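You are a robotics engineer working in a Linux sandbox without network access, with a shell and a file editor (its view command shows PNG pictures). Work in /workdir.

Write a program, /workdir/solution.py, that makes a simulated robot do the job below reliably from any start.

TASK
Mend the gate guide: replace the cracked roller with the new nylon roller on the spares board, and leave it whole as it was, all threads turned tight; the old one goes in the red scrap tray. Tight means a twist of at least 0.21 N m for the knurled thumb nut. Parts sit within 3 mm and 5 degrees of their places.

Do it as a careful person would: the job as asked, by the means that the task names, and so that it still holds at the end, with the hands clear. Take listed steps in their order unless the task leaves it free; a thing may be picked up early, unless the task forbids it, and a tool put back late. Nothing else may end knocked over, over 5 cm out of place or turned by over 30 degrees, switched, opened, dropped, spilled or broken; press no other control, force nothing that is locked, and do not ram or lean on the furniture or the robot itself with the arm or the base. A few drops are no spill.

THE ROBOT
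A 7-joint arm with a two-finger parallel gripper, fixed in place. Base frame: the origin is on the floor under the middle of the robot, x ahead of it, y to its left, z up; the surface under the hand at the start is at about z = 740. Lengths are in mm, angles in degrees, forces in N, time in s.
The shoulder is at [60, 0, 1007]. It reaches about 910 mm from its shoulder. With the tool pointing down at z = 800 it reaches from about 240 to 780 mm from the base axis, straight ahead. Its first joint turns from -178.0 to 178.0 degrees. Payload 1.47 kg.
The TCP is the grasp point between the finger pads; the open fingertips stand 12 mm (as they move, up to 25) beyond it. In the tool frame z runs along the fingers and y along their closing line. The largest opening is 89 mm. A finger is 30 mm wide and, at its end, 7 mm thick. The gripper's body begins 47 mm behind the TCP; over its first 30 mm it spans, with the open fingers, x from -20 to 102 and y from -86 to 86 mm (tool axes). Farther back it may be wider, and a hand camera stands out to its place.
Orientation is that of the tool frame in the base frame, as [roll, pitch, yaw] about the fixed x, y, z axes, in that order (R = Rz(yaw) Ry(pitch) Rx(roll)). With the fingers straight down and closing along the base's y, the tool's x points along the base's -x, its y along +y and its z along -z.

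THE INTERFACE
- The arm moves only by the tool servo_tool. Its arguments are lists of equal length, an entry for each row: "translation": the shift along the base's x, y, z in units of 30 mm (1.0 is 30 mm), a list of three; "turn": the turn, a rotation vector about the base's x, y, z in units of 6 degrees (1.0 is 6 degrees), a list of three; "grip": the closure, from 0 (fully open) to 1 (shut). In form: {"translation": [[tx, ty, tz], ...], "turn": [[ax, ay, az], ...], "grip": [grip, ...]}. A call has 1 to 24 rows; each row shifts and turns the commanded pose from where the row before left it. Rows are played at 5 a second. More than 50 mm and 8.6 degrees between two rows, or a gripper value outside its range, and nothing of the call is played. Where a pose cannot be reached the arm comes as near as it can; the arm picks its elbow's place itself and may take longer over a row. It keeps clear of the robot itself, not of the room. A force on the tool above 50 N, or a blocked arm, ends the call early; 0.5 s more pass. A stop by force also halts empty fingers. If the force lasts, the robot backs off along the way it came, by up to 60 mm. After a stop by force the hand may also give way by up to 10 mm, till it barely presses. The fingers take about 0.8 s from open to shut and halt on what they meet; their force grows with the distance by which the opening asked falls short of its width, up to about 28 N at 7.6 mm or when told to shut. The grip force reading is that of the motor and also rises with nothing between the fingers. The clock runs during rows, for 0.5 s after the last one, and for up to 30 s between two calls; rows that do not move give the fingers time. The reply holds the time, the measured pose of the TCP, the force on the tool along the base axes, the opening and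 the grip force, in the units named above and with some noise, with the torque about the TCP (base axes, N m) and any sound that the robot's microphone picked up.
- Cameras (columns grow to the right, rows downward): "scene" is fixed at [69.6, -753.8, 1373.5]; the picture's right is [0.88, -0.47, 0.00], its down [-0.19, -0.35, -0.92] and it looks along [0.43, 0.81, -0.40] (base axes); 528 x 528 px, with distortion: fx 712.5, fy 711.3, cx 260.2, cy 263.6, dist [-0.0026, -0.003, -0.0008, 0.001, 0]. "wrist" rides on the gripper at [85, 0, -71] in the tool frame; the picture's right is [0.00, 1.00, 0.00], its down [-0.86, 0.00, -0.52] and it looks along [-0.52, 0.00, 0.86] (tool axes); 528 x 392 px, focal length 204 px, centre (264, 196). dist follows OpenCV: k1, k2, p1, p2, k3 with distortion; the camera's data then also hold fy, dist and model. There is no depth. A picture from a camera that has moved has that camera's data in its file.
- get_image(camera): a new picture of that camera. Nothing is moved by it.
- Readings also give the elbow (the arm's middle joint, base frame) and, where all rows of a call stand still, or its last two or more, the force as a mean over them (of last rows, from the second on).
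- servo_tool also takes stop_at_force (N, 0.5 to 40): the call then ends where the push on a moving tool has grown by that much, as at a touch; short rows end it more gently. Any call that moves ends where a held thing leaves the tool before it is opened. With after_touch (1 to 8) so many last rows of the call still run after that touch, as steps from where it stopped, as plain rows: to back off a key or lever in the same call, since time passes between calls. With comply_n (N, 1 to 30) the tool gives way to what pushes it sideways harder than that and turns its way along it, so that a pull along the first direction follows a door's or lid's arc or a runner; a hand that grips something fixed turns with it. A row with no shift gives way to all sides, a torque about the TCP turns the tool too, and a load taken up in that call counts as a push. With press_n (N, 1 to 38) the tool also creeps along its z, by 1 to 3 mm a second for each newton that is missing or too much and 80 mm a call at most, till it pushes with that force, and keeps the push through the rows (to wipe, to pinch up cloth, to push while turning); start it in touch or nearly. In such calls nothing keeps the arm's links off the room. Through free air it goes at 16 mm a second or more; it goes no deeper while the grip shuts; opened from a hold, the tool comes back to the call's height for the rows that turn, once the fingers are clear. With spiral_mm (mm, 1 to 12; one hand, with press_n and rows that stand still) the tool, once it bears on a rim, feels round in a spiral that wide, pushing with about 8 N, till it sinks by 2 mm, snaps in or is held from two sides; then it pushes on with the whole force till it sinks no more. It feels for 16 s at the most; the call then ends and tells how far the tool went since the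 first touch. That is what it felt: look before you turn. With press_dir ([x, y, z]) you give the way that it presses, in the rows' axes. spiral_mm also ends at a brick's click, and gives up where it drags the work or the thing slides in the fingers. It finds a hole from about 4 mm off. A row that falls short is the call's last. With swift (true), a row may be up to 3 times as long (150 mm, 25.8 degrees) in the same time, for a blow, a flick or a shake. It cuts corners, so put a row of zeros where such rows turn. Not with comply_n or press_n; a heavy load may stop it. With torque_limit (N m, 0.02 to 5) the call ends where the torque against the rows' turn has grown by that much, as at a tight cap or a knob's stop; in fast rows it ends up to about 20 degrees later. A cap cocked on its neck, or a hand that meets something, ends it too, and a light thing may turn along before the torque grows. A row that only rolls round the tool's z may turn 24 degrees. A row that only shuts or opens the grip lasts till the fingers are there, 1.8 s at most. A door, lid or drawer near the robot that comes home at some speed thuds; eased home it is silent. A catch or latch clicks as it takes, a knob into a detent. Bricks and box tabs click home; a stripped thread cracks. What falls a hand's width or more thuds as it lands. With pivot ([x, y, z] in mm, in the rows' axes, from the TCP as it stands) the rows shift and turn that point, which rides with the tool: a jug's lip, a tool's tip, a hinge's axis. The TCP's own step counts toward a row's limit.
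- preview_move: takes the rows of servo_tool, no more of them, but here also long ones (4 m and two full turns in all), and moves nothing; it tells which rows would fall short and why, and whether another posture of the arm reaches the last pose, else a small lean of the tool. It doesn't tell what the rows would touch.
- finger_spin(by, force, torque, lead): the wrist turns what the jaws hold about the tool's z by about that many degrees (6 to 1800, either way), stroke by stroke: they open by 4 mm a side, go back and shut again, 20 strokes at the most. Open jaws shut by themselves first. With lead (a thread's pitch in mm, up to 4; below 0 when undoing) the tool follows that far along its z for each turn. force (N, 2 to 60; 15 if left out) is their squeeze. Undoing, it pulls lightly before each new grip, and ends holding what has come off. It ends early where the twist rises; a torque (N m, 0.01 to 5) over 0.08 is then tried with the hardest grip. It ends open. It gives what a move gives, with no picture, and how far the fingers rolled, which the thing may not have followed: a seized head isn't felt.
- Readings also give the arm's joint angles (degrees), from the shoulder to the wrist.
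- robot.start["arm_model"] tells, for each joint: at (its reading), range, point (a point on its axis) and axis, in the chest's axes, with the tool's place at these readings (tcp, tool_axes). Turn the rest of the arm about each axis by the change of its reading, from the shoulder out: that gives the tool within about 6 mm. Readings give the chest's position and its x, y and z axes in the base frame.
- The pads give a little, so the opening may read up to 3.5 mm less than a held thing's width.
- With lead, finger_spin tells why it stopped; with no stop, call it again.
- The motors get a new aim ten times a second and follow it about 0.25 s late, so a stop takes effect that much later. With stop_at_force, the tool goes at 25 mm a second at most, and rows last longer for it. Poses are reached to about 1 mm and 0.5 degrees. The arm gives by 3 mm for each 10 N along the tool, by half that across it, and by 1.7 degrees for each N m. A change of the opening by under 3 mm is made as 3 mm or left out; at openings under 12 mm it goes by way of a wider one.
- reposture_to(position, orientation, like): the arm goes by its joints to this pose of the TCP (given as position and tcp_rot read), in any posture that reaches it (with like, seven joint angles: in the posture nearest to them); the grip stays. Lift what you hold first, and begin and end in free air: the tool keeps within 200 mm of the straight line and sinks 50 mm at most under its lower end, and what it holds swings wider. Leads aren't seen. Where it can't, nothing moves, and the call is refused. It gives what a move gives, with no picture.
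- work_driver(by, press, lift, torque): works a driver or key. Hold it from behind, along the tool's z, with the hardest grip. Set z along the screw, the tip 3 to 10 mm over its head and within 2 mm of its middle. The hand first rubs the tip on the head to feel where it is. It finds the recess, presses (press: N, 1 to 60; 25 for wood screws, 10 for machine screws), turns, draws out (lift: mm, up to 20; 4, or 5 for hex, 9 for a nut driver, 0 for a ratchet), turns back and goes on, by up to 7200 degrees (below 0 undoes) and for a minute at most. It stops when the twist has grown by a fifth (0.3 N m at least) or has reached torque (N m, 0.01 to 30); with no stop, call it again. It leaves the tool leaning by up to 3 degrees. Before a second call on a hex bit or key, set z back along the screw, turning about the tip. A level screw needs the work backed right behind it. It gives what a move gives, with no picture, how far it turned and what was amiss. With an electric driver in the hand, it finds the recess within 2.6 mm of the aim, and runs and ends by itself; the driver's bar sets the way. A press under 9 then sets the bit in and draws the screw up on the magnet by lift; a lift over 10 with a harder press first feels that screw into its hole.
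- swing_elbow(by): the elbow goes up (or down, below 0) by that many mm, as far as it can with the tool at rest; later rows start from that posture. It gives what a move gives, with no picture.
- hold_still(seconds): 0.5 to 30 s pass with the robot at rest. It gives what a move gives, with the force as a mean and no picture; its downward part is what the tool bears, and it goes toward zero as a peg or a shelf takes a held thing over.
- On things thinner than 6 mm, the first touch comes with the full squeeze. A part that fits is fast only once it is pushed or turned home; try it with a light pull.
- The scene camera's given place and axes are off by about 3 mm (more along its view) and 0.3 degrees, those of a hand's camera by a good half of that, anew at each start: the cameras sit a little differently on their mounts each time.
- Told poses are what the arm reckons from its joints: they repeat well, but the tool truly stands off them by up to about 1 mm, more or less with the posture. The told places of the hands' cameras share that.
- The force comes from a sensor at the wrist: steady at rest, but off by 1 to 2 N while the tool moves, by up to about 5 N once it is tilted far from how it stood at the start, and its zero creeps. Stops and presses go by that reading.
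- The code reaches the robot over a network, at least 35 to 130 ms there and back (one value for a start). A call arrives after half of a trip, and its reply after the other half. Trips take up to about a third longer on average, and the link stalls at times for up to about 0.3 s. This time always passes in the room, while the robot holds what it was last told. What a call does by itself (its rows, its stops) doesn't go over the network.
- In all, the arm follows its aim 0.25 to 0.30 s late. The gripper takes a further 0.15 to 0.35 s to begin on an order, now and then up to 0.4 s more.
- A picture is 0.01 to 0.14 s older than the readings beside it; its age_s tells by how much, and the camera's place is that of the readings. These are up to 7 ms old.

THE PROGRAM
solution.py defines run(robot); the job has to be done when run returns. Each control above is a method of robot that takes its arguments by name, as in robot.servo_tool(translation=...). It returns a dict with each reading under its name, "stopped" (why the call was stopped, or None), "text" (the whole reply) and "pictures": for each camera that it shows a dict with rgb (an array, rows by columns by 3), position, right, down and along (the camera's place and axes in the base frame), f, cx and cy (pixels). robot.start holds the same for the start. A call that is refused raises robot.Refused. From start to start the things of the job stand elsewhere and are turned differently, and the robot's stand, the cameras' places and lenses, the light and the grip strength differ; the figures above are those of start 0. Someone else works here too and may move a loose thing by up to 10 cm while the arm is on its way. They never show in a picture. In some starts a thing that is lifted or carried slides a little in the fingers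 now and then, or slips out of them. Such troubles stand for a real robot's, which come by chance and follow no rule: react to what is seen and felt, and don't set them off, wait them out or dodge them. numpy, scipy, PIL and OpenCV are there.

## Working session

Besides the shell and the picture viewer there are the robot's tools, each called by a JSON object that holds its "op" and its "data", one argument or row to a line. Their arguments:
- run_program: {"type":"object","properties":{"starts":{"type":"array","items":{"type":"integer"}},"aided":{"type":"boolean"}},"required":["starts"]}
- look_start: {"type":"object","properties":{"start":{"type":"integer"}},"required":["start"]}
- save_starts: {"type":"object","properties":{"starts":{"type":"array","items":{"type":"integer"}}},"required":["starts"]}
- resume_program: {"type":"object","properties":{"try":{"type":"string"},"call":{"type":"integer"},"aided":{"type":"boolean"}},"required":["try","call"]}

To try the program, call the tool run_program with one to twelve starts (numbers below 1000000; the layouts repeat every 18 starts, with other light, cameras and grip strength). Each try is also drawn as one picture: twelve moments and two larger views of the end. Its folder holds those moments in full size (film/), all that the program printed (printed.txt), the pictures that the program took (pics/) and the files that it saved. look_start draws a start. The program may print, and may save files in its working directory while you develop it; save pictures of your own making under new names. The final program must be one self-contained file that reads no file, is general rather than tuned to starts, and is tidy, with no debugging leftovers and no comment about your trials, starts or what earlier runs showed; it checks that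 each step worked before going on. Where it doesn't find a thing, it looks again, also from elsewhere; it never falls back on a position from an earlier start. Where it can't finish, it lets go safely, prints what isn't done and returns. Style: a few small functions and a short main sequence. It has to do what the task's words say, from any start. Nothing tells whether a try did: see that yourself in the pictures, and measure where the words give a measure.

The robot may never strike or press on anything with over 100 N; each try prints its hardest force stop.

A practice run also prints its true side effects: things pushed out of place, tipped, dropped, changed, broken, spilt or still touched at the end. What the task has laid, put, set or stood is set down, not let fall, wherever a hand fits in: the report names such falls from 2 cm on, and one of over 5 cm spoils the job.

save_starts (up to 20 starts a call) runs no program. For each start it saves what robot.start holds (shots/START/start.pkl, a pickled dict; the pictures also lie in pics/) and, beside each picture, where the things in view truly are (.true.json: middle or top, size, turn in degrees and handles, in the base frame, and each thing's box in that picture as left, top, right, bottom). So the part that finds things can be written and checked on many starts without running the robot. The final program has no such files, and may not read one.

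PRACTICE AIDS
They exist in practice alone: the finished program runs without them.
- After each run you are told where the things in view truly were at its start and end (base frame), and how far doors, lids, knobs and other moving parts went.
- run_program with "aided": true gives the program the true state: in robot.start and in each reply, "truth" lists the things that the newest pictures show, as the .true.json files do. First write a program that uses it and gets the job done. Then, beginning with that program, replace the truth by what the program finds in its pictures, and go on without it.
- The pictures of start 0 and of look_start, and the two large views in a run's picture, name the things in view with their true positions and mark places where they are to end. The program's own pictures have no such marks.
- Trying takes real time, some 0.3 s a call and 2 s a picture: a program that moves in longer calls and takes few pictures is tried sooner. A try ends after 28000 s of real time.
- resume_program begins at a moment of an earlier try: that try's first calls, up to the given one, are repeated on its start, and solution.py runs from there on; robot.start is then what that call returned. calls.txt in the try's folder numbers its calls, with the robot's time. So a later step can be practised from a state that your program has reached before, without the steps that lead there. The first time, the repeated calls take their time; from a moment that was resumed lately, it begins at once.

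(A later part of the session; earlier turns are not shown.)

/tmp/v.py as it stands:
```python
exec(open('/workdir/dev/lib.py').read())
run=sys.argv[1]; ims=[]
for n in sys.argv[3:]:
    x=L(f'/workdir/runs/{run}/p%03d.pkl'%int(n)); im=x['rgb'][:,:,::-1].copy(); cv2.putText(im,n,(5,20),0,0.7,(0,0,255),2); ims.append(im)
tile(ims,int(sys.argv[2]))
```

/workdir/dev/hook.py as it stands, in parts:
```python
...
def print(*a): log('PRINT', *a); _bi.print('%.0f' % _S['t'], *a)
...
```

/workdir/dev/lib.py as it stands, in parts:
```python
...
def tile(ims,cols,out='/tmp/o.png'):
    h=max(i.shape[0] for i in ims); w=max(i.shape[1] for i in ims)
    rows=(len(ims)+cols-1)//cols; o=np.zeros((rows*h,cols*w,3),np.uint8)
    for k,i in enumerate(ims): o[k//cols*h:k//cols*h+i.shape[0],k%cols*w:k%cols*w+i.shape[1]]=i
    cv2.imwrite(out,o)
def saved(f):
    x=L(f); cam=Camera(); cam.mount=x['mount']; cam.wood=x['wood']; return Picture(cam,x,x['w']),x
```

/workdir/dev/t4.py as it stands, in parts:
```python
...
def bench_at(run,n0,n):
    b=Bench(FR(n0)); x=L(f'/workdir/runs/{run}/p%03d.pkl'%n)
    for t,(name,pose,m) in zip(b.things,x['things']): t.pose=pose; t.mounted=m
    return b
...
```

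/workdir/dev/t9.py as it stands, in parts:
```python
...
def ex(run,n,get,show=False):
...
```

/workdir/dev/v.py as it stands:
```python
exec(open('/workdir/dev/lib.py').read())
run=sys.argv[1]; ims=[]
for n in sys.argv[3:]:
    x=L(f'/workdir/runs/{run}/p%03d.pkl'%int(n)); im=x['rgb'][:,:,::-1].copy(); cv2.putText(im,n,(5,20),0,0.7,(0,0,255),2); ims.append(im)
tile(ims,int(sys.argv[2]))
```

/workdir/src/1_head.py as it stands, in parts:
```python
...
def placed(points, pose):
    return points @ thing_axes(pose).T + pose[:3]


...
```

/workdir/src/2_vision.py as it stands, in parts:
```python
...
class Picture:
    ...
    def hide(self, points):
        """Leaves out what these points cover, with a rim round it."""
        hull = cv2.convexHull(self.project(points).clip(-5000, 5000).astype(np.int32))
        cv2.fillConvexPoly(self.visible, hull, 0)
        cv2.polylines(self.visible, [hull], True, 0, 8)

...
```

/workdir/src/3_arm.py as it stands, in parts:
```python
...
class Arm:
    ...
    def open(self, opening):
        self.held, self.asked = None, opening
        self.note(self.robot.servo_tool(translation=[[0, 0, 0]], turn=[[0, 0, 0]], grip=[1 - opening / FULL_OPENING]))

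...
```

```bash
cd /workdir && cat src/5_job.py; cat dev/build.sh dev/hook.py dev/lg.sh dev/ed.py
```

```text
# ---------------------------------------------------------------- handling

def grasp_pose(part, yaw, lean=0, tilt=0, shift=0):
    """The hand's pose with the pads on the part, as deep as there is room under them."""
    along = shift - (np.clip(lean / 2.5, -9, 9) if abs(wrap(tilt, 180)) < 45 else 0)
    pose = hand_pose(part.pose, (along, 0, fingertip(part.width) - 8), yaw, lean)
    under = part.depth(part.pose) if part.round else part.height / 2 - shift * heading(tilt)[Y]
    lowest = part.pose[Z] - under + (part.finger_room if tilt == 0 else 2)
    pose[Z] = over_table(pose, hand_boxes(part.width)[:4]) - TABLE + lowest
    return pose


def plan_grasp(bench, part):
    """The best clear grasp (pose, opening, the part's tilt along the hand's heading), or None. For a
    fallen part that is the one from which leaning the hand brings it nearest to upright."""
    yaw, tilt = part.pose[3:]
    ways = [(yaw, tilt), (yaw + 180, -tilt)]
    if part.round and tilt % 180 == 0:
        ways = [(bench.guide.pose[YAW] + turn, tilt) for turn in range(0, 360, 15)]
    if part.round and tilt:
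        ways += [(yaw, tilt - math.copysign(360 if part.collar else 180, tilt)) for yaw, tilt in ways]
    shifts = (0, 8, -8) if part.round else (0, 15, -15, 30, -30)

    def cost(choice):
        spare, (yaw, tilt), lean, shift = choice
        left = 0 if part is bench.old else tilt + lean - np.clip(tilt + lean, LEAN_BACK, LEAN_OUT)
        wanted = bearing(part.pose) if lean else (bench.guide if part.round else part).pose[YAW]
        return 3 * abs(left) + abs(lean) + 0.03 * abs(wrap(yaw - wanted)) - 3 * spare + 2 * abs(shift)

    points, body = bench.obstacles(part), placed(part.body, part.pose)
    if gaps(points[points[:, Z] > body[:, Z].max() + 5], body).min() < 4:      # it would lift what overhangs it
        return None
    for spare, (yaw, tilt), lean, shift in sorted(itertools.product((20, 9), ways, range(LEAN_BACK, LEAN_OUT, 7), shifts), key=cost):
        pose, boxes = grasp_pose(part, yaw, lean, tilt, shift), hand_boxes(part.width + spare)
        if reachable(pose) and reachable(shifted(pose, 50 * UP)) and over_table(pose, boxes[4:]) < pose[Z] - 4:
            if over_things(pose, boxes, points, 3) < pose[Z] + 2 and bench.arm.can_reach(pose):
                return pose, part.width + spare, tilt
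    return None


def plan_push(bench, part):
    """The shut fingers' first and last pose for a push, lengthwise, to where the part has most room."""
    points, body, boxes, pushes = bench.obstacles(part), placed(part.body, part.pose), hand_boxes(0), []
    turns = range(0, 360, 45 if part.round and part.pose[TILT] % 180 == 0 else 180)
    hands = ((90, 0), (-90, 0), (0, 0), (180, 0), (90, 30), (-90, 30))
    for turn, (side, lean), aside, margin in itertools.product(turns, hands, (0, 9, -9, 16, -16), (7, 2)):
        yaw = part.pose[YAW] + turn
        way, half = heading(yaw), ((body - part.pose[:3]) @ heading(yaw)).max()
        behind = part.pose[:3] - (half + 21) * way + aside * heading(yaw + 90)
        start = hand_pose(behind, (-lean / 2.5, 0, fingertip(0)), yaw + side, lean)
        start[Z] = over_table(start, boxes[:4]) + max(part.pose[Z] - part.depth(part.pose) - TABLE, 0) + 2
        for distance in range(-10, 190, 10):
            end, middle = shifted(start, (distance + 10) * way), part.pose[:3] + distance * way
            front = middle + half * way + 1.5 * UP
            blocked = distance > 0 and np.linalg.norm((points - front) * (1, 1, 1.5), axis=1).min() < 7
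            if blocked or not reachable(end) or over_things(end, boxes, points, margin) > end[Z] + 1:
                break
            room = min(gaps(points, middle).min(), bench.room_at(middle)[0] + 15)
            if distance > 10:
                cost = distance / 30 + abs(aside) / 3 + lean / 10 - 3 * margin
                pushes.append((min(room + distance / 6, 75) - cost, start, end))
    if not pushes:
        raise Mishap("there is no room to take hold of it")
    return max(pushes, key=lambda push: push[0])[1:]


def nudge(bench, part):
    """Pushes a part that is hemmed in out into the open."""
    arm, (start, end) = bench.arm, plan_push(bench, part)
    bench.go(start, 0)
    descend(bench, start)
    arm.feel(end, 6, 25)
    part.pose = shifted(part.pose, (arm.pose - start)[:3] * (1, 1, 0))
    arm.follow([shifted(arm.pose, (start - end)[:3] * 5 / gap(start, end))], 40)


def descend(bench, pose):
    """Lowers the empty fingers from over a pose; notes where they meet something on the way."""
    arm = bench.arm
    arm.settle(pose_of(pose, arm.pose[Z], *pose[3:]))
    if arm.feel(pose, 5, 25) and arm.pose[Z] > pose[Z] + 2:
        tips = [(0, side * (arm.opening / 2 + 6), fingertip(arm.opening)) for side in (1, -1)]
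        bench.bumps = np.vstack([bench.bumps[-4:], arm.pose[:3] + tips @ arm.axes.T])
        raise Mishap("something is in the fingers' way")


def find_grasp(bench, part):
    """Finds a part that was loose, makes room round it if need be, and gives a grasp for it;
    None if it turns out to sit on its stud."""
    for _ in range(TRIES):
        bench.find(part)
        if part.mounted:
            return None
        grasp = plan_grasp(bench, part)
        if grasp:
            return grasp
        nudge(bench, part)
    raise Mishap("there is no room to take hold of it")


def pick_up(bench, part, grasp):
    """Hovers over a loose part, makes sure that it is still there, and grips it."""
    pose, opening, tilt = grasp
    bench.go(pose, opening)
    seen, quality = fit_thing([bench.picture()], part, part.pose, (X, Y), (4, 2, 2))
    if quality < 0.25 or gap(seen, part.pose) > 6:
        raise Mishap("it has moved")
    if not part.round:                                  # its end lies right under the camera, so this is the best measure
        pose, part.pose = pose + seen - part.pose, seen
    descend(bench, pose)
    bench.arm.grip(part, tilt)
    bench.bumps = bench.bumps[:0]


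def free_spot(bench):
    """The hand's pose for standing the held part on free table in front of the guide."""
    arm, part, guide = bench.arm, bench.arm.held, bench.guide.pose
    lean, points, boxes = np.clip(arm.slant, LEAN_BACK, LEAN_OUT), bench.obstacles(part), hand_boxes(part.width + 20)
    again = LEAN_BACK if abs(arm.slant - lean) > 45 else 0
    spots = np.array([spot for spot in bench.spots if spot[3] > 55 and gap(spot, SHOULDER) > 280])
    ahead = math.copysign(90, wrap(bearing(guide) - guide[YAW])) + guide[YAW]
    front = guide[:3] - 150 * heading(ahead) + 2.5 * part.seat[0] * heading(guide[YAW])
    costs = [gap(spot, front) + 0.3 * gap(spot, part.pose) - 0.7 * min(spot[3], 100) for spot in spots]
    for spot in spots[np.argsort(costs)]:
        turns = [bearing(spot) + turn for turn in (0, 30, -30, 60, -60)]
        for yaw in turns if abs(lean) > 5 else [guide[YAW], *turns]:
            rest = pose_of(spot, TABLE, yaw, arm.slant - lean)
            rest[Z] += part.depth(rest)
            body = placed(part.body[::7], rest)
            if bench.room_at(body).min() < 35 or gaps(points, body).min() < 42:
                continue
            poses = [hand_pose(rest, arm.offset, yaw, tilt) for tilt in (lean, again)]
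            if all(reachable(pose) and over_things(pose, boxes, points, 8) < pose[Z] for pose in poses):
                if arm.can_reach(poses[0]):
                    return poses[0]
    raise Mishap("there is no free place for it")


def set_down(bench, pose):
    """Lowers the held part till it or the hand bears, and lets go."""
    arm, part = bench.arm, bench.arm.held
    bench.go(pose)
    low = pose_of(pose, max(pose[Z] - 8, over_table(pose, hand_boxes(part.width)) - 2), *pose[3:])
    if arm.feel(low, 2.5) and arm.pose[Z] > pose[Z] + 4:
        arm.feel(low, 4)
    if arm.pose[Z] > max(pose[Z], low[Z]) + 16:
        bench.spots[gaps(pose, bench.spots)[0] < 70, 3] = 0
        raise Mishap("something is under it")
    part.pose[Z] = pose[Z] + part.pose[Z] - arm.pose[Z]
    arm.open(part.width + 16)


def let_go(bench):
    """Frees the hand after a mishap: a part is put down, never dropped."""
    arm = bench.arm
    if arm.held:
        arm.held.mounted = False
        set_down(bench, free_spot(bench))
    elif arm.opening < 45:
        arm.open(min(arm.opening + 14, FULL_OPENING))


# ---------------------------------------------------------------- the steps of the job

def reach_round(bench, part, rise=0.0):
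    """Brings the open fingers round a part on its stud."""
    part.pose = shifted(bench.seat_of(part), np.clip(rise, 0, NUT_RISE) * UP)
    pose = grasp_pose(part, part.pose[YAW])
    bench.go(pose, part.width + 18)
    descend(bench, pose)
    bench.arm.settle(pose)


def pulls_off(arm, nut):
    """Grips a nut and pulls lightly; lets go again if its thread still holds it."""
    arm.grip(nut)
    if arm.feel(shifted(arm.pose, 6 * UP), 8, 5):
        arm.open(nut.width + 16)
    return arm.held is nut


def unscrew(bench, nut):
    """Ends with the nut in the hand. At the very end of its thread it may turn no more, yet lift off."""
    arm = bench.arm
    for turns in range(12):
        reach_round(bench, nut, bench.rise_of(nut))
        if turns > 2 and pulls_off(arm, nut):
            return
        if "still held" in arm.spin(-1800, 0.6):
            nut.pose = pose_of(arm.pose, bench.seat_of(nut)[Z] + NUT_RISE + 2)
            return arm.hold(nut)
    raise Mishap("it doesn't come off")


def tighten(bench, nut):
    """Turns a nut till the twist is reached with the nut down on the bridge."""
    for _ in range(8):
        tight = "rose to the torque" in bench.arm.spin(1800, TIGHT)
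        if tight:
            bench.arm.spin(40, TIGHT + 0.1)             # a last nip, as far as the fingers hold
        rise = bench.rise_of(nut)
        if tight and rise < 3.5:
            return
        reach_round(bench, nut, rise)
    raise Mishap("it doesn't get tight")


def take(bench, part):
    """Ends with the part in the hand, off its stud."""
    arm = bench.arm
    grasp = None if part.mounted else find_grasp(bench, part)
    if grasp:
        return pick_up(bench, part, grasp)
    if part in bench.nuts:
        unscrew(bench, part)
    else:
        bench.look_at_guide()
        reach_round(bench, part)
        part.mounted = False
        arm.grip(part)
        part.mounted = True
    try:
        arm.lift(STUD_TIP + 2 + part.foot - part.pose[Z])
    finally:
        part.mounted = False


def lay_aside(bench, part):
    take(bench, part)
    set_down(bench, free_spot(bench))


def scrap(bench, part):
    for _ in range(TRIES):
        bench.find_tray()
        if not part.mounted:
            bench.find(part)
            if bench.tray.covers(part.pose, 12) and part.pose[Z] < TABLE + 32:
                return
        take(bench, part)
        arm, middle = bench.arm, bench.tray.pose
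        rest = pose_of(middle, TABLE + 4 + part.depth(part.pose))
        poses = [hand_pose(rest, arm.offset, yaw, arm.pose[TILT] + lean)
                 for lean in (0, 10, 20, 30) for yaw in (arm.pose[YAW], bearing(rest))]
        set_down(bench, next((pose for pose in poses if reachable(shifted(pose, 50 * UP))), poses[-1]))
    raise Mishap("it doesn't stay in the tray")


def slide_on(bench, part):
    """Lowers the held part over its stud. Where it catches, it tries again a little to each side."""
    arm, seat = bench.arm, bench.seat_of(part)
    rise, slack = (NUT_RISE, 2.0) if part in bench.nuts else (0.0, part.sag + 4)
    home = hand_pose(shifted(seat, rise * UP), arm.offset, seat[YAW], arm.slant)
    bench.go(home)
    height = min(arm.pose[Z], home[Z] + STUD_TIP + 4 + part.foot - seat[Z] - rise)
    if arm.feel(pose_of(home, height, *home[3:]), 4):                   # it hangs lower than it did
        height = arm.pose[Z] + 3
    for radius, angle in [(0, 0), *itertools.product((1.1, 2.2), (180, 0, 130, 310, 230, 50, 90, 270))]:
        aim = shifted(home, radius * heading(seat[YAW] + angle))
        arm.settle(pose_of(aim, height, *aim[3:]))
        if not arm.feel(shifted(aim, -6 * UP), 4):
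            raise Mishap("it met no seat")
        if arm.pose[Z] < home[Z] + slack:
            part.mounted = True
            return arm.press(2)
        height = arm.pose[Z] + 3
        arm.lift(3)
    raise Mishap("it doesn't go onto its stud")


def fetch(bench, part):
    """Ends with the part upright in the hand, or found on its stud. One that has fallen over or is
    hard to get at is first stood on free table."""
    arm = bench.arm
    for _ in range(TRIES):
        grasp = find_grasp(bench, part)
        if not grasp:
            return
        if not (part.roll or part.pose[TILT] or grasp[0][TILT]) and gap(grasp[0], part.pose) < 1:
            bench.look_at_guide()
            return pick_up(bench, part, grasp)
        pick_up(bench, part, grasp)
        set_down(bench, free_spot(bench))
        if part.roll == 90:                             # the open fingers tip it onto its face
            arm.feel(shifted(arm.pose, 40 * heading(arm.pose[YAW] + 90)), 6)
    raise Mishap("it doesn't stand upright")


def put_on(bench, part):
    if not part.mounted:
        fetch(bench, part)
    if bench.arm.held:
        slide_on(bench, part)
    elif part in bench.nuts:
        reach_round(bench, part, bench.rise_of(part))
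    if part in bench.nuts:
        return tighten(bench, part)
    bench.arm.open(part.width + 16)
    bench.rise_of(part)


def attempt(bench, what, step, *arguments):
    """Does a step, again after each mishap; tells whether it got done."""
    for again in range(TRIES):
        try:
            let_go(bench)
            if again:
                bench.take_stock()
            step(bench, *arguments)
            return True
        except (Mishap, bench.arm.robot.Refused) as mishap:
            print(f"{what}: {mishap}")
    return False


def withdraw(bench):
    pose = bench.arm.pose
    bench.go(pose_of(SHOULDER + 400 * heading(bearing(pose)), SURVEY, pose[YAW]))


def run(robot):
    bench = Bench(robot)
    steps = [("find the guide", Bench.survey), ("find the scrap tray", Bench.find_tray),
             ("find the new roller", Bench.find, bench.new)]
    steps += [(f"take off the {part.name}", lay_aside, part) for part in (*bench.nuts, bench.bridge, bench.spacer)]
    steps += [("put the cracked roller in the scrap tray", scrap, bench.old)]
    steps += [(f"put on the {part.name}", put_on, part) for part in (bench.new, bench.spacer, bench.bridge, *bench.nuts)]
    while steps and attempt(bench, *steps[0]):
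        steps.pop(0)
    attempt(bench, "take the hand away", withdraw)
    print("Not done: " + "; ".join(step[0] for step in steps) if steps else "The gate guide is mended.")
#!/bin/sh
# usage: build.sh [extra dev files]; no argument gives the final program
cd /workdir && cat src/[1-9]_*.py "$@" > solution.py && python3 -m py_compile solution.py && rm -rf __pycache__ && wc -l solution.py


# ======== development hooks ========
import pickle as _pk, time as _time, builtins as _bi, traceback as _tb
np.set_printoptions(precision=2, suppress=True, linewidth=220)
_LOG = open('log.txt', 'w'); _S = {'t': 0, 'n': 0, 'truth': None, 'bench': None}
def log(*a): _bi.print('%6.1f' % _S['t'], *a, file=_LOG, flush=True)
def print(*a): log('PRINT', *a); _bi.print('%.0f' % _S['t'], *a)
class _Robot:
    def __init__(s, r): s.r = r; s.start = r.start; s.Refused = r.Refused; s.calls = 0; s.last = r.start
    def __getattr__(s, name):
        def call(**kw):
            rep = getattr(s.r, name)(**kw); s.calls += 1
            if rep.get('truth'): _S['truth'] = rep['truth']
            if name == 'get_image':
                p = dict(rep['pictures'][kw['camera']]); p['truth'] = rep.get('truth'); p['w'] = s.last['gripper_width']; p['tcp'] = s.last['position']
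                p['tag'] = _tb.extract_stack()[-4].name if _tb.extract_stack()[-4].name != 'w' else _tb.extract_stack()[-5].name
                p['mount'] = _S['bench'].camera.mount; p['wood'] = _S['bench'].camera.wood
                p['things'] = [(t.name, None if t.pose is None else t.pose.copy(), t.mounted) for t in _S['bench'].things]
                _pk.dump(p, open('p%03d.pkl' % _S['n'], 'wb')); log('   pic', _S['n'], p['tag'], 'call', s.calls); _S['n'] += 1
            elif name == 'preview_move':
                if 'fall short' in rep['text']: log('   preview', rep['text'][:200])
            else:
                _S['t'] = rep['time']; s.last = rep
                if name != 'hold_still':
                    log('     #%d' % s.calls, name[:6], len(kw.get('grip', [])), kw.get('stop_at_force', ''), rep['position'], rep['tcp_rot'], 'F', rep['wrist_force'], 'Mz', rep['moment'][2], 'w', rep['gripper_width'],
                        'j', [round(rep['joint angles'][k]) for k in (2, 4, 6)], rep.get('fingers rolled', ''), (rep['stopped'] or '')[:90])
            return rep
        return call
def _short(v):
    if isinstance(v, Thing): return v.name + ('' if v.pose is None else str(v.pose))
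    if isinstance(v, (Bench, Arm, Picture)): return ''
    if isinstance(v, (list, tuple)): return '(' + ' '.join(_short(x) for x in v[:4]) + ')'
    if isinstance(v, np.ndarray) and v.size > 8: return '..'
    return '%.2f' % v if isinstance(v, float) else str(v)
def _truth(v):
    if not isinstance(v, Thing) or v.pose is None or not _S['truth']: return ''
    key = {'new roller': 'nylon roller', 'guide': 'gate guide base', 'tray': 'red scrap', 'placard': 'leaflet'}.get(v.name, v.name)
    T = [t for t in _S['truth'] if key in t['name'] and 'centre' in t]
    if not T: return 'TRUTH none'
    t = min(T, key=lambda t: gap(t['centre'], v.pose)); return 'TRUTH %s %s %s' % (t['centre'], t['yaw'], t['tilt'])
def _wrap(owner, name, before=True):
    f = owner[name] if isinstance(owner, dict) else getattr(owner, name)
    def w(*a, **k):
        if before: log('>', name, *[_short(x) for x in a[:2]])
        t0 = _time.process_time(); r = f(*a, **k)
        log('<', name, *[_short(x) for x in a[1:2]], '=', _short(r), *[_truth(x) for x in a[1:2]], 'cpu %.1f' % (_time.process_time() - t0)); return r
    if isinstance(owner, dict): owner[name] = w
    else: setattr(owner, name, w)
_fit = fit
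def fit(pictures, solids, pose, free, *a, **k):
    r = _fit(pictures, solids, pose, free, *a, **k)
    if _tb.extract_stack()[-3].name != 'best_fit': log('    fit', solids[0][1], len(solids), 'from', np.array(pose), 'by', r[0] - pose, 'q %.2f' % r[1], pictures[0].camera.mount if k else '')
    elif r[1] > 0.4: log('      hyp', r[0], 'q %.2f' % r[1])
    return r
_track = track
def track(*a):
    r = _track(*a); log('    track', r[0], 'like %.2f' % r[1]); return r
for _n in ('lay_aside', 'scrap', 'put_on', 'slide_on', 'pick_up', 'nudge', 'set_down', 'unscrew', 'tighten'): _wrap(globals(), _n)
for _n in ('plan_grasp', 'free_spot', 'patches', 'find_placard'): _wrap(globals(), _n, False)
for _n in ('find', 'rise_of', 'find_tray', 'survey'): _wrap(Bench, _n)
_init = Bench.__init__
def _init2(self, robot): _init(self, robot); _S['bench'] = self
Bench.__init__ = _init2
_run = run
def run(robot):
    _run(_Robot(robot))
#!/bin/sh
# lg.sh RUN from to [all]
if [ -n "$4" ]; then F='zzzz'; else F='     #\|    track\|fit grey 1'; fi
awk -v a=$2 -v b=$3 '$1>=a && $1<=b' /workdir/runs/$1/log.txt | grep -v "$F" | sed 's/  */ /g' | cut -c1-200
H,V,A,B,J=['/workdir/src/'+n for n in ('1_head.py','2_vision.py','3_arm.py','4_bench.py','5_job.py')]
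def sub(f,a,b):
    s=open(f).read(); assert s.count(a)==1,(s.count(a),f,a); open(f,'w').write(s.replace(a,b))
def between(f,a,b,new):
    s=open(f).read(); i=s.index(a); j=s.index(b,i) if b else len(s); open(f,'w').write(s[:i]+new+s[j:])
```

```bash
cd /workdir && dev/lg.sh 035_start2 780 1010 all | grep -v "hyp\|patches\|preview" | cut -c1-170 | head -150
```

```text
 781.8 #257 servo_ 8 [437.7, 429.4, 863.9] [-180.0, -15.0, 42.7] F [0.0, 0.1, -0.4] Mz -0.03 w 88.8 j [18, -14, 16] 
 782.9 pic 47 examine call 259
 788.8 #260 servo_ 9 [475.5, 382.4, 1070.4] [-179.9, -30.3, 42.6] F [0.3, 0.0, -0.5] Mz -0.02 w 88.8 j [18, 3, -2] 
 789.9 pic 48 overview call 262
 793.6 #263 servo_ 12 [668.0, 439.5, 863.2] [179.7, -15.0, 40.6] F [0.3, 0.3, -0.3] Mz -0.03 w 88.8 j [12, -10, -1] 
 794.7 pic 49 examine call 265
 797.2 #266 servo_ 7 [591.0, 531.7, 863.8] [-179.7, -15.1, 40.4] F [0.2, 0.1, -0.3] Mz -0.03 w 88.8 j [11, -12, 10] 
 798.3 pic 50 examine call 268
 805.1 #269 servo_ 20 [444.5, 191.3, 863.7] [180.0, -14.8, 34.2] F [-0.2, -0.2, -0.6] Mz -0.03 w 88.8 j [10, 8, -14] 
 806.2 pic 51 examine call 271
 808.6 #272 servo_ 7 [377.5, 291.0, 863.8] [179.9, -15.2, 34.5] F [0.2, -0.1, -0.4] Mz -0.02 w 88.8 j [22, 0, 9] 
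 809.7 pic 52 examine call 274
 814.6 #275 servo_ 7 [384.3, 297.3, 1070.7] [-179.9, -4.9, 42.5] F [0.1, -0.3, -0.6] Mz -0.02 w 88.8 j [17, 4, -3] 
 815.7 pic 53 overview call 277
 818.5 #278 servo_ 9 [399.2, 231.4, 863.1] [179.7, -15.0, 42.8] F [-0.1, 0.1, -0.3] Mz -0.03 w 88.8 j [12, 10, -17] 
 819.7 pic 54 examine call 280
 822.3 #281 servo_ 8 [317.9, 320.0, 864.2] [-179.8, -15.1, 42.7] F [0.4, -0.3, -0.6] Mz 0.0 w 88.8 j [26, 6, 5] 
 823.4 pic 55 examine call 283
 830.6 #284 servo_ 13 [248.7, 533.9, 1070.7] [180.0, -29.8, 70.6] F [0.3, -0.6, -0.4] Mz 0.0 w 88.8 j [33, 5, -3] 
 831.7 pic 56 overview call 286
 836.9 #287 servo_ 18 [536.4, 373.2, 863.2] [-179.9, -15.2, 43.7] F [0.1, -0.2, -0.6] Mz -0.01 w 88.8 j [15, -8, -1] 
 838.0 pic 57 examine call 289
 840.7 #290 servo_ 8 [452.4, 461.6, 863.8] [-180.0, -15.2, 44.2] F [0.2, -0.4, -0.6] Mz -0.01 w 88.8 j [15, -13, 15] 
 841.8 pic 58 examine call 292
 847.2 #293 servo_ 5 [376.0, 449.8, 863.6] [179.9, -14.9, 60.8] F [-0.2, -0.4, -0.6] Mz -0.02 w 88.8 j [23, -8, -1] 
 848.3 pic 59 examine call 295
 851.0 #296 servo_ 8 [270.1, 507.9, 864.3] [179.9, -14.9, 61.6] F [0.0, -0.5, -0.8] Mz -0.02 w 88.8 j [24, -15, 18] 
 852.1 pic 60 examine call 298
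 857.7 #299 servo_ 7 [206.0, 413.9, 1069.9] [-179.9, -5.2, 70.6] F [0.0, -0.4, -0.6] Mz -0.02 w 88.8 j [27, 7, -6] 
 858.8 pic 61 overview call 301
 865.3 #302 servo_ 24 [590.3, 152.7, 1070.1] [-179.9, -28.9, 16.8] F [-0.3, -0.2, -0.5] Mz -0.04 w 88.8 j [2, 1, -2] 
 866.4 #303 servo_ 2 [606.2, 141.7, 1070.2] [-179.9, -29.7, 14.3] F [0.0, -0.3, -0.5] Mz -0.02 w 88.8 j [1, 0, 0] 
 867.5 pic 62 overview call 305
 871.9 #306 servo_ 16 [513.2, 414.1, 862.1] [179.9, -14.9, 48.1] F [-0.1, -0.6, -0.6] Mz -0.02 w 88.8 j [11, -5, -2] 
 873.0 pic 63 examine call 308
 875.5 #309 servo_ 7 [424.4, 493.3, 864.2] [179.9, -14.9, 48.0] F [0.1, -0.4, -0.8] Mz -0.01 w 88.8 j [11, -11, 13] 
 876.6 pic 64 examine call 311
 885.4 #312 servo_ 21 [485.8, 111.1, 1070.9] [-179.6, -5.2, 14.6] F [0.1, -0.2, -0.7] Mz -0.01 w 88.8 j [-5, -1, 1] 
 886.5 pic 65 overview call 314
 893.3 #315 servo_ 24 [126.3, 428.7, 1070.2] [179.6, -22.8, 73.8] F [0.1, -0.4, -0.5] Mz -0.02 w 88.8 j [25, 13, -2] 
 896.4 #316 servo_ 11 [-23.9, 559.8, 1069.9] [179.7, -29.9, 98.8] F [0.4, -0.8, -0.4] Mz 0.01 w 88.8 j [40, 6, -4] 
 897.5 pic 66 overview call 318
 900.2 #319 servo_ 8 [-5.6, 435.8, 1070.2] [179.9, -5.3, 98.4] F [0.1, -0.4, -0.7] Mz -0.01 w 88.8 j [36, 10, -8] 
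 901.3 pic 67 overview call 321
 908.3 #322 servo_ 24 [-145.9, 294.9, 999.1] [-180.0, -13.0, -4.7] F [0.1, -0.2, -0.7] Mz -0.01 w 88.8 j [-25, -15, 144] 
 909.7 #323 servo_ 18 [-155.9, 283.7, 994.1] [179.4, -13.1, -12.2] F [0.0, -0.1, -0.6] Mz -0.01 w 88.8 j [-38, -17, 156] 
 910.9 pic 68 examine call 325
 912.5 #326 servo_ 24 [-155.8, 283.7, 994.1] [179.4, -13.0, -12.2] F [0.1, -0.1, -0.7] Mz -0.02 w 88.8 j [-38, -17, 156] 
 913.3 #327 servo_ 4 [-155.8, 283.7, 994.1] [179.4, -13.0, -12.2] F [0.2, -0.2, -0.7] Mz -0.02 w 88.8 j [-38, -17, 156] 
 914.4 pic 69 examine call 329
 916.9 #330 servo_ 24 [-155.8, 283.7, 994.1] [179.4, -13.0, -12.2] F [0.2, 0.0, -0.6] Mz -0.02 w 88.8 j [-38, -17, 156] 
 917.7 #331 servo_ 1 [-155.8, 283.7, 994.1] [179.4, -13.0, -12.2] F [0.2, -0.1, -0.5] Mz -0.02 w 88.8 j [-38, -17, 156] 
 918.8 pic 70 examine call 333
 920.7 #334 servo_ 24 [-155.8, 283.7, 994.1] [179.4, -13.0, -12.2] F [0.2, -0.1, -0.6] Mz -0.02 w 88.8 j [-38, -17, 156] 
 921.5 #335 servo_ 1 [-155.8, 283.7, 994.1] [179.4, -13.0, -12.2] F [0.1, -0.1, -0.7] Mz -0.01 w 88.8 j [-38, -17, 156] 
 922.7 pic 71 examine call 337
 925.7 #338 servo_ 23 [-155.8, 283.7, 994.1] [179.4, -13.0, -12.2] F [0.0, -0.1, -0.5] Mz -0.01 w 88.8 j [-38, -17, 156] 
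 926.8 pic 72 examine call 340
 928.5 #341 servo_ 23 [-155.8, 283.7, 994.1] [179.4, -13.0, -12.2] F [0.3, 0.0, -0.8] Mz -0.02 w 88.8 j [-38, -17, 156] 
 929.6 pic 73 examine call 343
 932.7 #344 servo_ 24 [-137.0, 273.5, 996.3] [-180.0, -13.3, -12.5] F [0.2, -0.1, -0.5] Mz -0.02 w 88.8 j [-34, -18, 156] 
 933.5 #345 servo_ 21 [-137.5, 273.9, 996.0] [-180.0, -13.4, -12.5] F [0.0, -0.1, -0.5] Mz -0.02 w 88.8 j [-34, -18, 156] 
 934.6 pic 74 overview call 347
 937.0 #348 servo_ 24 [-137.4, 273.9, 995.9] [-180.0, -13.4, -12.5] F [0.3, -0.3, -0.4] Mz -0.01 w 88.8 j [-34, -18, 156] 
 937.8 #349 servo_ 14 [-137.4, 273.9, 996.0] [-180.0, -13.4, -12.5] F [0.0, -0.3, -0.5] Mz -0.01 w 88.8 j [-34, -18, 156] 
 938.9 pic 75 overview call 351
 938.9 PRINT scrap: it isn't to be seen
 940.6 #352 servo_ 24 [-137.4, 273.9, 996.0] [-180.0, -13.4, -12.5] F [0.1, -0.1, -0.4] Mz -0.02 w 88.8 j [-34, -18, 156] 
 941.5 #353 servo_ 5 [-137.4, 273.9, 995.9] [-180.0, -13.4, -12.5] F [0.1, -0.2, -0.3] Mz -0.01 w 88.8 j [-34, -18, 156] 
 942.6 pic 76 examine call 355
 944.4 #356 servo_ 24 [-137.4, 273.9, 995.9] [-180.0, -13.4, -12.5] F [0.4, -0.3, -0.5] Mz -0.01 w 88.8 j [-34, -18, 156] 
 945.3 #357 servo_ 1 [-137.4, 273.9, 995.9] [-180.0, -13.4, -12.5] F [0.2, -0.2, -0.5] Mz -0.01 w 88.8 j [-34, -18, 156] 
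 946.4 pic 77 examine call 359
 949.2 #360 servo_ 24 [-137.4, 273.9, 995.9] [-180.0, -13.4, -12.5] F [0.2, -0.3, -0.6] Mz -0.01 w 88.8 j [-34, -18, 156] 
 950.0 #361 servo_ 4 [-137.4, 273.9, 995.9] [-180.0, -13.4, -12.5] F [0.1, -0.2, -0.5] Mz -0.01 w 88.8 j [-34, -18, 156] 
 951.1 pic 78 examine call 363
 952.6 #364 servo_ 24 [-137.4, 273.9, 995.9] [-180.0, -13.4, -12.5] F [0.1, -0.1, -0.4] Mz -0.02 w 88.8 j [-34, -18, 156] 
 953.8 pic 79 examine call 366
 957.6 #367 servo_ 24 [-137.4, 273.9, 995.9] [-180.0, -13.4, -12.5] F [0.0, -0.1, -0.4] Mz -0.01 w 88.8 j [-34, -18, 156] 
 958.5 #368 servo_ 7 [-137.4, 273.9, 995.9] [-180.0, -13.4, -12.5] F [0.4, -0.2, -0.4] Mz -0.01 w 88.8 j [-34, -18, 156] 
 959.6 pic 80 examine call 370
 961.6 #371 servo_ 24 [-137.4, 273.9, 995.9] [-180.0, -13.4, -12.5] F [0.4, -0.2, -0.5] Mz -0.02 w 88.8 j [-34, -18, 156] 
 962.5 #372 servo_ 3 [-137.4, 273.9, 995.9] [-180.0, -13.4, -12.5] F [0.2, 0.0, -0.5] Mz -0.02 w 88.8 j [-34, -18, 156] 
 963.6 pic 81 examine call 374
 966.4 #375 servo_ 24 [-137.4, 273.9, 996.0] [-180.0, -13.4, -12.5] F [0.3, -0.1, -0.5] Mz -0.02 w 88.8 j [-34, -18, 156] 
 967.2 #376 servo_ 3 [-137.4, 273.9, 995.9] [-180.0, -13.4, -12.5] F [0.3, -0.3, -0.4] Mz -0.01 w 88.8 j [-34, -18, 156] 
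 968.3 pic 82 examine call 378
 970.1 #379 servo_ 23 [-137.4, 273.9, 995.9] [-180.0, -13.4, -12.5] F [0.2, -0.3, -0.4] Mz -0.01 w 88.8 j [-34, -18, 156] 
 971.2 pic 83 examine call 381
 980.2 #382 servo_ 24 [-137.4, 273.9, 995.9] [-180.0, -13.4, -12.5] F [0.2, -0.1, -0.4] Mz -0.02 w 88.8 j [-34, -18, 156] 
 981.1 #383 servo_ 18 [-137.4, 273.9, 995.9] [-180.0, -13.4, -12.5] F [0.2, -0.3, -0.4] Mz -0.01 w 88.8 j [-34, -18, 156] 
 982.2 pic 84 examine call 385
 984.7 #386 servo_ 24 [-137.4, 273.9, 995.9] [-180.0, -13.4, -12.5] F [0.2, -0.1, -0.6] Mz -0.01 w 88.8 j [-34, -18, 156] 
 985.5 #387 servo_ 15 [-137.4, 273.9, 995.9] [-180.0, -13.4, -12.5] F [0.2, -0.1, -0.5] Mz -0.01 w 88.8 j [-34, -18, 156] 
 986.6 pic 85 examine call 389
 986.6 > scrap cracked roller[651.57 532.21 760. 459.44 90. ]
 986.6 > find_tray 
 989.9 #390 servo_ 24 [-137.4, 273.9, 996.0] [-180.0, -13.4, -12.5] F [0.2, -0.2, -0.6] Mz -0.01 w 88.8 j [-34, -18, 156] 
 990.8 #391 servo_ 13 [-137.4, 273.9, 995.9] [-180.0, -13.4, -12.5] F [0.1, -0.1, -0.5] Mz -0.02 w 88.8 j [-34, -18, 156] 
 991.9 pic 86 overview call 393
 994.4 #394 servo_ 24 [-137.4, 273.9, 995.9] [-180.0, -13.4, -12.5] F [0.1, -0.2, -0.6] Mz -0.02 w 88.8 j [-34, -18, 156] 
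 995.2 #395 servo_ 13 [-137.4, 273.9, 995.9] [-180.0, -13.4, -12.5] F [0.2, -0.3, -0.5] Mz -0.01 w 88.8 j [-34, -18, 156] 
 996.3 pic 87 overview call 397
 998.6 #398 servo_ 24 [-137.4, 273.9, 995.9] [-180.0, -13.4, -12.5] F [0.2, -0.2, -0.5] Mz -0.02 w 88.8 j [-34, -18, 156] 
 999.5 #399 servo_ 9 [-137.4, 273.9, 995.9] [-180.0, -13.4, -12.5] F [0.3, -0.2, -0.4] Mz -0.02 w 88.8 j [-34, -18, 156] 
1000.6 pic 88 overview call 401
1003.2 #402 servo_ 24 [-137.4, 273.9, 995.9] [-180.0, -13.4, -12.5] F [0.2, -0.2, -0.4] Mz -0.02 w 88.8 j [-34, -18, 156] 
1004.0 #403 servo_ 13 [-137.4, 273.9, 995.9] [-180.0, -13.4, -12.5] F [0.2, -0.3, -0.5] Mz -0.01 w 88.8 j [-34, -18, 156] 
1005.1 pic 89 overview call 405
1007.9 #406 servo_ 24 [-137.4, 273.9, 995.9] [-180.0, -13.4, -12.5] F [0.2, 0.0, -0.5] Mz -0.02 w 88.8 j [-34, -18, 156] 
1008.7 #407 servo_ 19 [-137.4, 273.9, 995.9] [-180.0, -13.4, -12.5] F [0.2, 0.0, -0.4] Mz -0.02 w 88.8 j [-34, -18, 156] 
1009.8 pic 90 overview call 409
```

```bash
cd /workdir && dev/lg.sh 035_start2 690 800 | grep -v "patches\|preview" | cut -c1-170 | head -70; python3 dev/v.py 035_start2 2 44 45 49 50; cat dev/t9.py dev/lib.py
```

```text
 690.8 pic 35 overview call 217
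 690.8 fit red 1 from [592.85 160. 757.5 102. 0. ] by [-0.19 -0.12 0. 0.32 0. ] q 0.82 
 690.8 fit red 1 from [592.85 160. 757.5 192. 0. ] by [ 7.72 10.99 0. 0.2 0. ] q 0.42 
 690.8 < find_tray = None cpu 1.4
 690.8 > find cracked roller[579.62 194.09 818. 93.1 0. ]
 694.7 pic 36 examine call 220
 698.6 pic 37 examine call 223
 705.9 pic 38 examine call 226
 709.7 pic 39 examine call 229
 709.7 hyp [681.51 345.82 760.85 102.4 90. ] q 0.61
 709.7 hyp [681.71 345.5 759.86 100.67 90. ] q 0.67
 709.7 hyp [682.29 345.87 760.56 103.5 90. ] q 0.56
 709.7 hyp [682.01 346.42 761.02 106.94 90. ] q 0.64
 721.0 pic 40 examine call 232
 724.9 pic 41 examine call 235
 724.9 hyp [682.81 346.28 762.81 100.67 0. ] q 0.43
 724.9 hyp [683.57 346.45 762.63 100.67 0. ] q 0.44
 724.9 hyp [682.84 346.29 762.82 100.67 0. ] q 0.44
 724.9 hyp [681.74 346.23 760. 100.23 90. ] q 0.77
 724.9 hyp [682.29 346.24 762.03 99.3 90. ] q 0.83
 724.9 hyp [682.21 346.23 761.89 99.88 90. ] q 0.83
 724.9 hyp [682.29 346.24 762.03 99.31 90. ] q 0.83
 724.9 hyp [680.63 346.4 760. 104.27 90. ] q 0.65
 724.9 hyp [682.27 346.23 762.04 99.42 90. ] q 0.83
 724.9 hyp [680.85 346.35 761.63 104.79 90. ] q 0.63
 724.9 hyp [682.26 346.23 762.04 99.42 90. ] q 0.83
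 724.9 hyp [681.42 346.41 746.06 189.25 90. ] q 0.48
 724.9 hyp [681.44 346.38 746.06 188.99 90. ] q 0.48
 724.9 hyp [682.02 346.63 750.38 189.61 90. ] q 0.44
 724.9 hyp [681.4 346.39 745.97 188.9 90. ] q 0.48
 724.9 hyp [681.41 346.42 745.96 189.11 90. ] q 0.48
 724.9 hyp [681.41 346.41 745.96 189.12 90. ] q 0.48
 724.9 hyp [682. 346.09 760. 274.77 90. ] q 0.66
 724.9 hyp [682.26 346.26 761.98 279.29 90. ] q 0.83
 724.9 hyp [682.84 346.23 762.65 274.53 90. ] q 0.72
 724.9 hyp [682.26 346.26 761.98 279.29 90. ] q 0.83
 724.9 hyp [682.26 346.26 762.01 279.41 90. ] q 0.83
 724.9 hyp [683.13 346.33 762.84 0. 0. ] q 0.44
 724.9 hyp [683.6 346.43 762.67 0. 0. ] q 0.44
 724.9 hyp [683.1 346.33 762.89 0. 0. ] q 0.44
 724.9 hyp [681.45 346.4 746.1 9.16 90. ] q 0.48
 724.9 hyp [682.03 346.75 750.09 9.4 90. ] q 0.44
 724.9 hyp [681.42 346.38 746.01 8.81 90. ] q 0.48
 724.9 hyp [681.41 346.42 745.96 9.11 90. ] q 0.48
 724.9 hyp [681.39 346.38 746.11 9.01 90. ] q 0.48
 724.9 hyp [681.45 346.01 747.46 10.83 90. ] q 0.46
 724.9 hyp [681.4 346.38 745.98 8.83 90. ] q 0.48
 724.9 hyp [681.41 346.39 745.98 8.84 90. ] q 0.48
 724.9 hyp [682.24 346.02 762.39 91.3 90. ] q 0.60
 724.9 hyp [683.08 346.14 762.67 93.9 90. ] q 0.70
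 724.9 hyp [681.61 346.1 760.2 99.11 90. ] q 0.78
 724.9 hyp [681.8 346.26 760. 99.93 90. ] q 0.77
 724.9 hyp [682.29 346.24 762.03 99.3 90. ] q 0.83
 724.9 hyp [682.19 346.22 761.9 99.07 90. ] q 0.83
 724.9 hyp [682.28 346.25 762.02 99.3 90. ] q 0.83
 724.9 hyp [681.52 346.06 759.98 98.83 90. ] q 0.76
 724.9 hyp [681.55 346.26 760. 101.78 90. ] q 0.75
 724.9 hyp [682.3 346.24 762.04 99.31 90. ] q 0.83
 724.9 hyp [682.08 346.25 761.99 101.3 90. ] q 0.79
 724.9 hyp [682.29 346.24 762.04 99.31 90. ] q 0.83
 724.9 hyp [681.41 346.35 745.95 189.05 90. ] q 0.48
 724.9 < find cracked roller[682.26 346.26 760. 279.29 90. ] = None TRUTH [682.0, 347.0, 760.0] 10.0 90 cpu 16.1
 724.9 > find cracked roller[682.26 346.26 760. 279.29 90. ]
 733.0 pic 42 examine call 238
 736.8 pic 43 examine call 241
 736.8 hyp [683.63 346.15 763.18 279.29 0. ] q 0.45
 736.8 hyp [684.11 346.6 762.85 279.29 0. ] q 0.41
 736.8 hyp [683.57 346.1 763.19 279.29 0. ] q 0.45
 736.8 hyp [681.43 346.3 760. 280.99 90. ] q 0.71
 736.8 hyp [681.83 346.02 762.39 280.2 90. ] q 0.74
exec(open('/workdir/dev/t4.py').read().split("def ex(")[0])
_f=fit; Q=[]
def fit(*a,**k):
    r=_f(*a,**k); Q.append(r); return r
def ex(run,n,get,show=False):
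    n0=int(run.split('start')[1])%18; b=bench_at(run,n0,n); part=get(b); ps=[saved(f'/workdir/runs/{run}/p%03d.pkl'%k) for k in (n,n+1)]
    pics=[p for p,x in ps]; it=iter(pics); b.go=lambda *a:None; b.arm.picture=lambda c:next(it); Q.clear(); t0=time.time()
    near=part.pose.copy(); mid=(np.array(ps[0][1]['tcp'])+ps[1][1]['tcp'])/2
    if gap(near,mid)>90: near=pose_of(mid+20*heading(bearing(mid)),750)
    ok=b.examine(part,near,False)
    key={'new roller':'nylon'}.get(part.name,part.name)
    T=[t for t in ps[1][1]['truth'] if key in t['name']]; t=min(T,key=lambda t:gap(t['centre'],part.pose)) if T else None
    qs=sorted([(round(q,2),gap(p,t['centre'])<6 if t else False) for p,q in Q],reverse=True)
    print(run,n,part.name,part.pose if ok else None,part.roll,part.mounted,'truth',t and (t['centre'],t['yaw'],t['tilt']),'q true',max([q for q,k in qs if k] or [0]),'false',max([q for q,k in qs if not k] or [0]),'%.1fs'%(time.time()-t0))
    if show: return [overlay(p,x,[(part.outline,part.colour,part.pose)],S=3,pad=40) for p,x in ps]
br=lambda b:b.bridge
def pairs(run,name):
    out=[]; cur=None; last=None
    for l in open(f'/workdir/runs/{run}/log.txt'):
        if '> find ' in l: cur=l.split('> find ')[1].strip()
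        if ' pic ' in l and 'examine' in l and cur and cur.startswith(name):
            n=int(l.split()[2])
            if last==n-1: out.append(n-1); last=None
            else: last=n
    return out
def full_bench(run,n):
    n0=int(run.split('start')[1])%18; b=bench_at(run,n0,n); ps=[]
    for k in range(14):
        x=L(f'/workdir/runs/{run}/p%03d.pkl'%k)
        if x['tag']=='survey': ps.append(k)
    b.map_table([saved(f'/workdir/runs/{run}/p%03d.pkl'%k)[0] for k in [ps[0]-1]+ps]); b.arm.can_reach=lambda p:True
    return b
import pickle,glob,time,sys
exec(''.join(open(f).read() for f in sorted(glob.glob('/workdir/src/[1-9]_*.py'))))
np.set_printoptions(precision=2,suppress=True,linewidth=220)
L=lambda f:pickle.load(open(f,'rb'))
class FR:
    def __init__(s,n): s.start=L(f'/workdir/shots/{n}/start.pkl')
def overlay(pic,data,items,S=4,pad=15):
    im=cv2.resize(data['rgb'],None,fx=S,fy=S,interpolation=cv2.INTER_CUBIC)[:,:,::-1].copy(); allp=[]
    for solid,col,pose in items:
        pts,n,e,off=pic.trace(solid,col,pose,3); at=pic.project(placed(pts,pose)); allp.append(pic.project(placed(solid,pose)))
        for a,b in zip(at,e):
            cv2.circle(im,tuple(((a+.5)*S).astype(int)),1,(0,255,0),-1)
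            if np.isfinite(b[0]): cv2.circle(im,tuple(((b+.5)*S).astype(int)),1,(0,0,255),-1)
    if not allp: return im
    allp=np.vstack(allp); lo=np.maximum((allp.min(0)-pad)*S,0).astype(int); hi=((allp.max(0)+pad)*S).astype(int)
    return im[lo[1]:hi[1],lo[0]:hi[0]]
def tile(ims,cols,out='/tmp/o.png'):
    h=max(i.shape[0] for i in ims); w=max(i.shape[1] for i in ims)
    rows=(len(ims)+cols-1)//cols; o=np.zeros((rows*h,cols*w,3),np.uint8)
    for k,i in enumerate(ims): o[k//cols*h:k//cols*h+i.shape[0],k%cols*w:k%cols*w+i.shape[1]]=i
    cv2.imwrite(out,o)
def saved(f):
    x=L(f); cam=Camera(); cam.mount=x['mount']; cam.wood=x['wood']; return Picture(cam,x,x['w']),x
```

View /tmp/o.png

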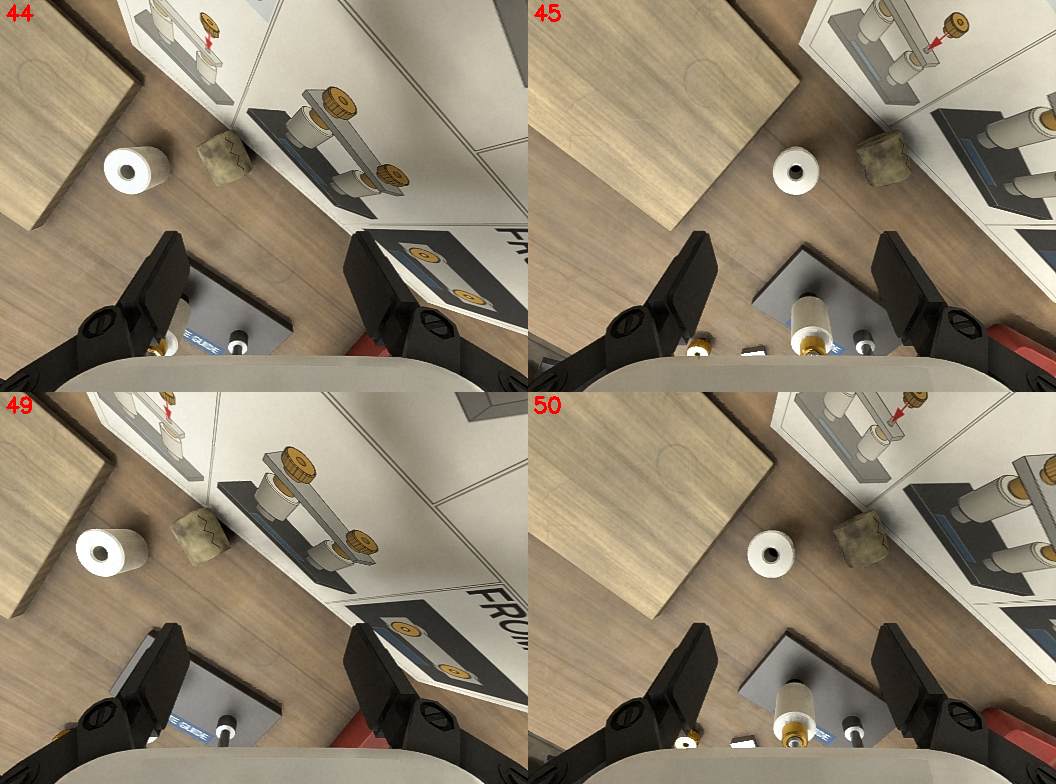

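```bash
cd /workdir && cat dev/t4.py | head -30; dev/lg.sh 035_start2 737 790 all | grep -v "hyp\|patches\|preview" | cut -c1-170 | head -40; cat > /tmp/a.py <<'E'
exec(open('/workdir/dev/t9.py').read())
ims=[]
for n in (44,49):
    ex('035_start2',n,lambda b:b.old)
    b=bench_at('035_start2',2,n); p,x=saved(f'/workdir/runs/035_start2/p%03d.pkl'%n)
    print(b.placard.pose)
    p.hide(placed(b.placard.outline,b.placard.pose))
    ims.append((x['rgb'][:,:,::-1]*(0.4+0.6*p.visible[...,None])).astype(np.uint8)); ims.append(cv2.cvtColor((p.masks['olive']*255).astype(np.uint8),cv2.COLOR_GRAY2BGR))
tile(ims,2)
E
python3 /tmp/a.py
```

```text
exec(open('/workdir/dev/lib.py').read())
def bench_at(run,n0,n):
    b=Bench(FR(n0)); x=L(f'/workdir/runs/{run}/p%03d.pkl'%n)
    for t,(name,pose,m) in zip(b.things,x['things']): t.pose=pose; t.mounted=m
    return b
def ex(run,n0,n,get,near,hover=None):
    b=bench_at(run,n0,n); part=get(b); ps=[saved(f'/workdir/runs/{run}/p%03d.pkl'%k) for k in (n,n+1)]
    alike=[t for t in b.others(part) if t.name!='stud' and (t.colour==part.colour or (part.colour,t.colour)==('grey','white'))]
    pics=[p for p,x in ps]
    for p in pics:
        for t in alike: p.hide(placed(t.outline,t.pose))
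    g=patches(pics,part,np.r_[near,765],160,TABLE+part.foot+np.array([0,12,26,45,66,80,94]),0.15)[:2]
    pose=recognise(pics,part,g)
    key={'new roller':'nylon'}.get(part.name,part.name)
    t=min([t for t in ps[1][1]['truth'] if key in t['name']],key=lambda t:gap(t['centre'],near))
    print(n,part.name,pose,'truth',t['centre'],t['tilt'],end=' ')
    if hover:
        h,_=saved(f'/workdir/runs/{run}/p%03d.pkl'%hover)
        print('hover',fit_thing([h],part,pose,(X,Y),(4,2,2))[0][:3]-pose[:3],'joint',fit_thing(pics+[h],part,pose,(X,Y,Z),(3,2))[0][:3],end='')
    print()
ex('008_start5',5,36,lambda b:b.new,(169,-527))
ex('008_start5',5,31,lambda b:b.new,(331,-511),34)
for n,near,h in ((53,(482,184),55),(56,(476,182),58),(59,(484,186),61),(62,(487,203),65)): ex('008_start0',0,n,lambda b:b.nuts[0],near,h)
ex('008_start0',0,69,lambda b:b.nuts[1],(433,248),72)
 752.5 #242 servo_ 6 [678.2, 304.0, 816.3] [179.9, -30.1, 9.3] F [-0.2, 0.0, -0.6] Mz -0.05 w 0.0 j [-7, -21, 38] 
 755.1 #243 servo_ 10 5 [678.6, 303.9, 770.0] [179.9, -30.1, 9.3] F [0.0, 0.3, -0.4] Mz -0.07 w 0.0 j [-9, -22, 40] 
 760.6 #244 servo_ 24 6 [658.7, 421.5, 769.5] [179.8, -30.0, 9.3] F [0.0, 0.3, -0.6] Mz -0.06 w 0.0 j [-11, -19, 48] 
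 764.0 #245 servo_ 14 6 [647.7, 490.0, 770.0] [179.9, -30.0, 9.3] F [-0.1, 0.0, -0.5] Mz -0.05 w 0.0 j [-11, -18, 50] 
 764.9 #246 servo_ 1 [648.1, 485.8, 770.1] [-179.6, -29.9, 9.0] F [0.1, 0.1, -0.6] Mz -0.05 w 0.0 j [-10, -18, 50] 
 764.9 < nudge cracked roller[651.57 532.21 760. 459.44 90. ] = None TRUTH [673.0, 520.0, 760.0] -23.0 90 cpu 6.2
 764.9 > find cracked roller[651.57 532.21 760. 459.44 90. ]
 766.5 #247 servo_ 3 [647.9, 485.3, 815.8] [179.8, -30.0, 9.3] F [-0.1, 0.2, -0.6] Mz -0.06 w 0.0 j [-10, -17, 49] 
 768.4 #248 servo_ 6 [664.8, 462.2, 863.8] [-179.9, -15.1, 42.3] F [0.0, 0.1, -0.5] Mz -0.03 w 88.8 j [12, -11, -1] 
 769.5 pic 44 examine call 250
 772.2 #251 servo_ 8 [584.1, 552.6, 864.2] [-179.9, -14.7, 42.2] F [0.2, 0.1, -0.6] Mz -0.03 w 88.8 j [11, -12, 9] 
 773.4 pic 45 examine call 253
 778.0 #254 servo_ 13 [519.3, 341.3, 864.0] [180.0, -15.0, 42.3] F [0.0, 0.0, -0.5] Mz -0.02 w 88.8 j [17, -7, -2] 
 779.1 pic 46 examine call 256
 781.8 #257 servo_ 8 [437.7, 429.4, 863.9] [-180.0, -15.0, 42.7] F [0.0, 0.1, -0.4] Mz -0.03 w 88.8 j [18, -14, 16] 
 782.9 pic 47 examine call 259
 788.8 #260 servo_ 9 [475.5, 382.4, 1070.4] [-179.9, -30.3, 42.6] F [0.3, 0.0, -0.5] Mz -0.02 w 88.8 j [18, 3, -2] 
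 789.9 pic 48 overview call 262
035_start2 44 cracked roller None 0 False truth ([673.0, 520.0, 760.0], -23.0, 90) q true 0 false 0.3 1.8s
[767.63 436.68 872.     1.77  27.  ]
035_start2 49 cracked roller [672.43 522.88 775.   608.42  90.  ] 0 False truth ([673.0, 520.0, 760.0], -23.0, 90) q true 0.76 false 0.34 2.0s
[767.63 436.68 872.     1.77  27.  ]
```

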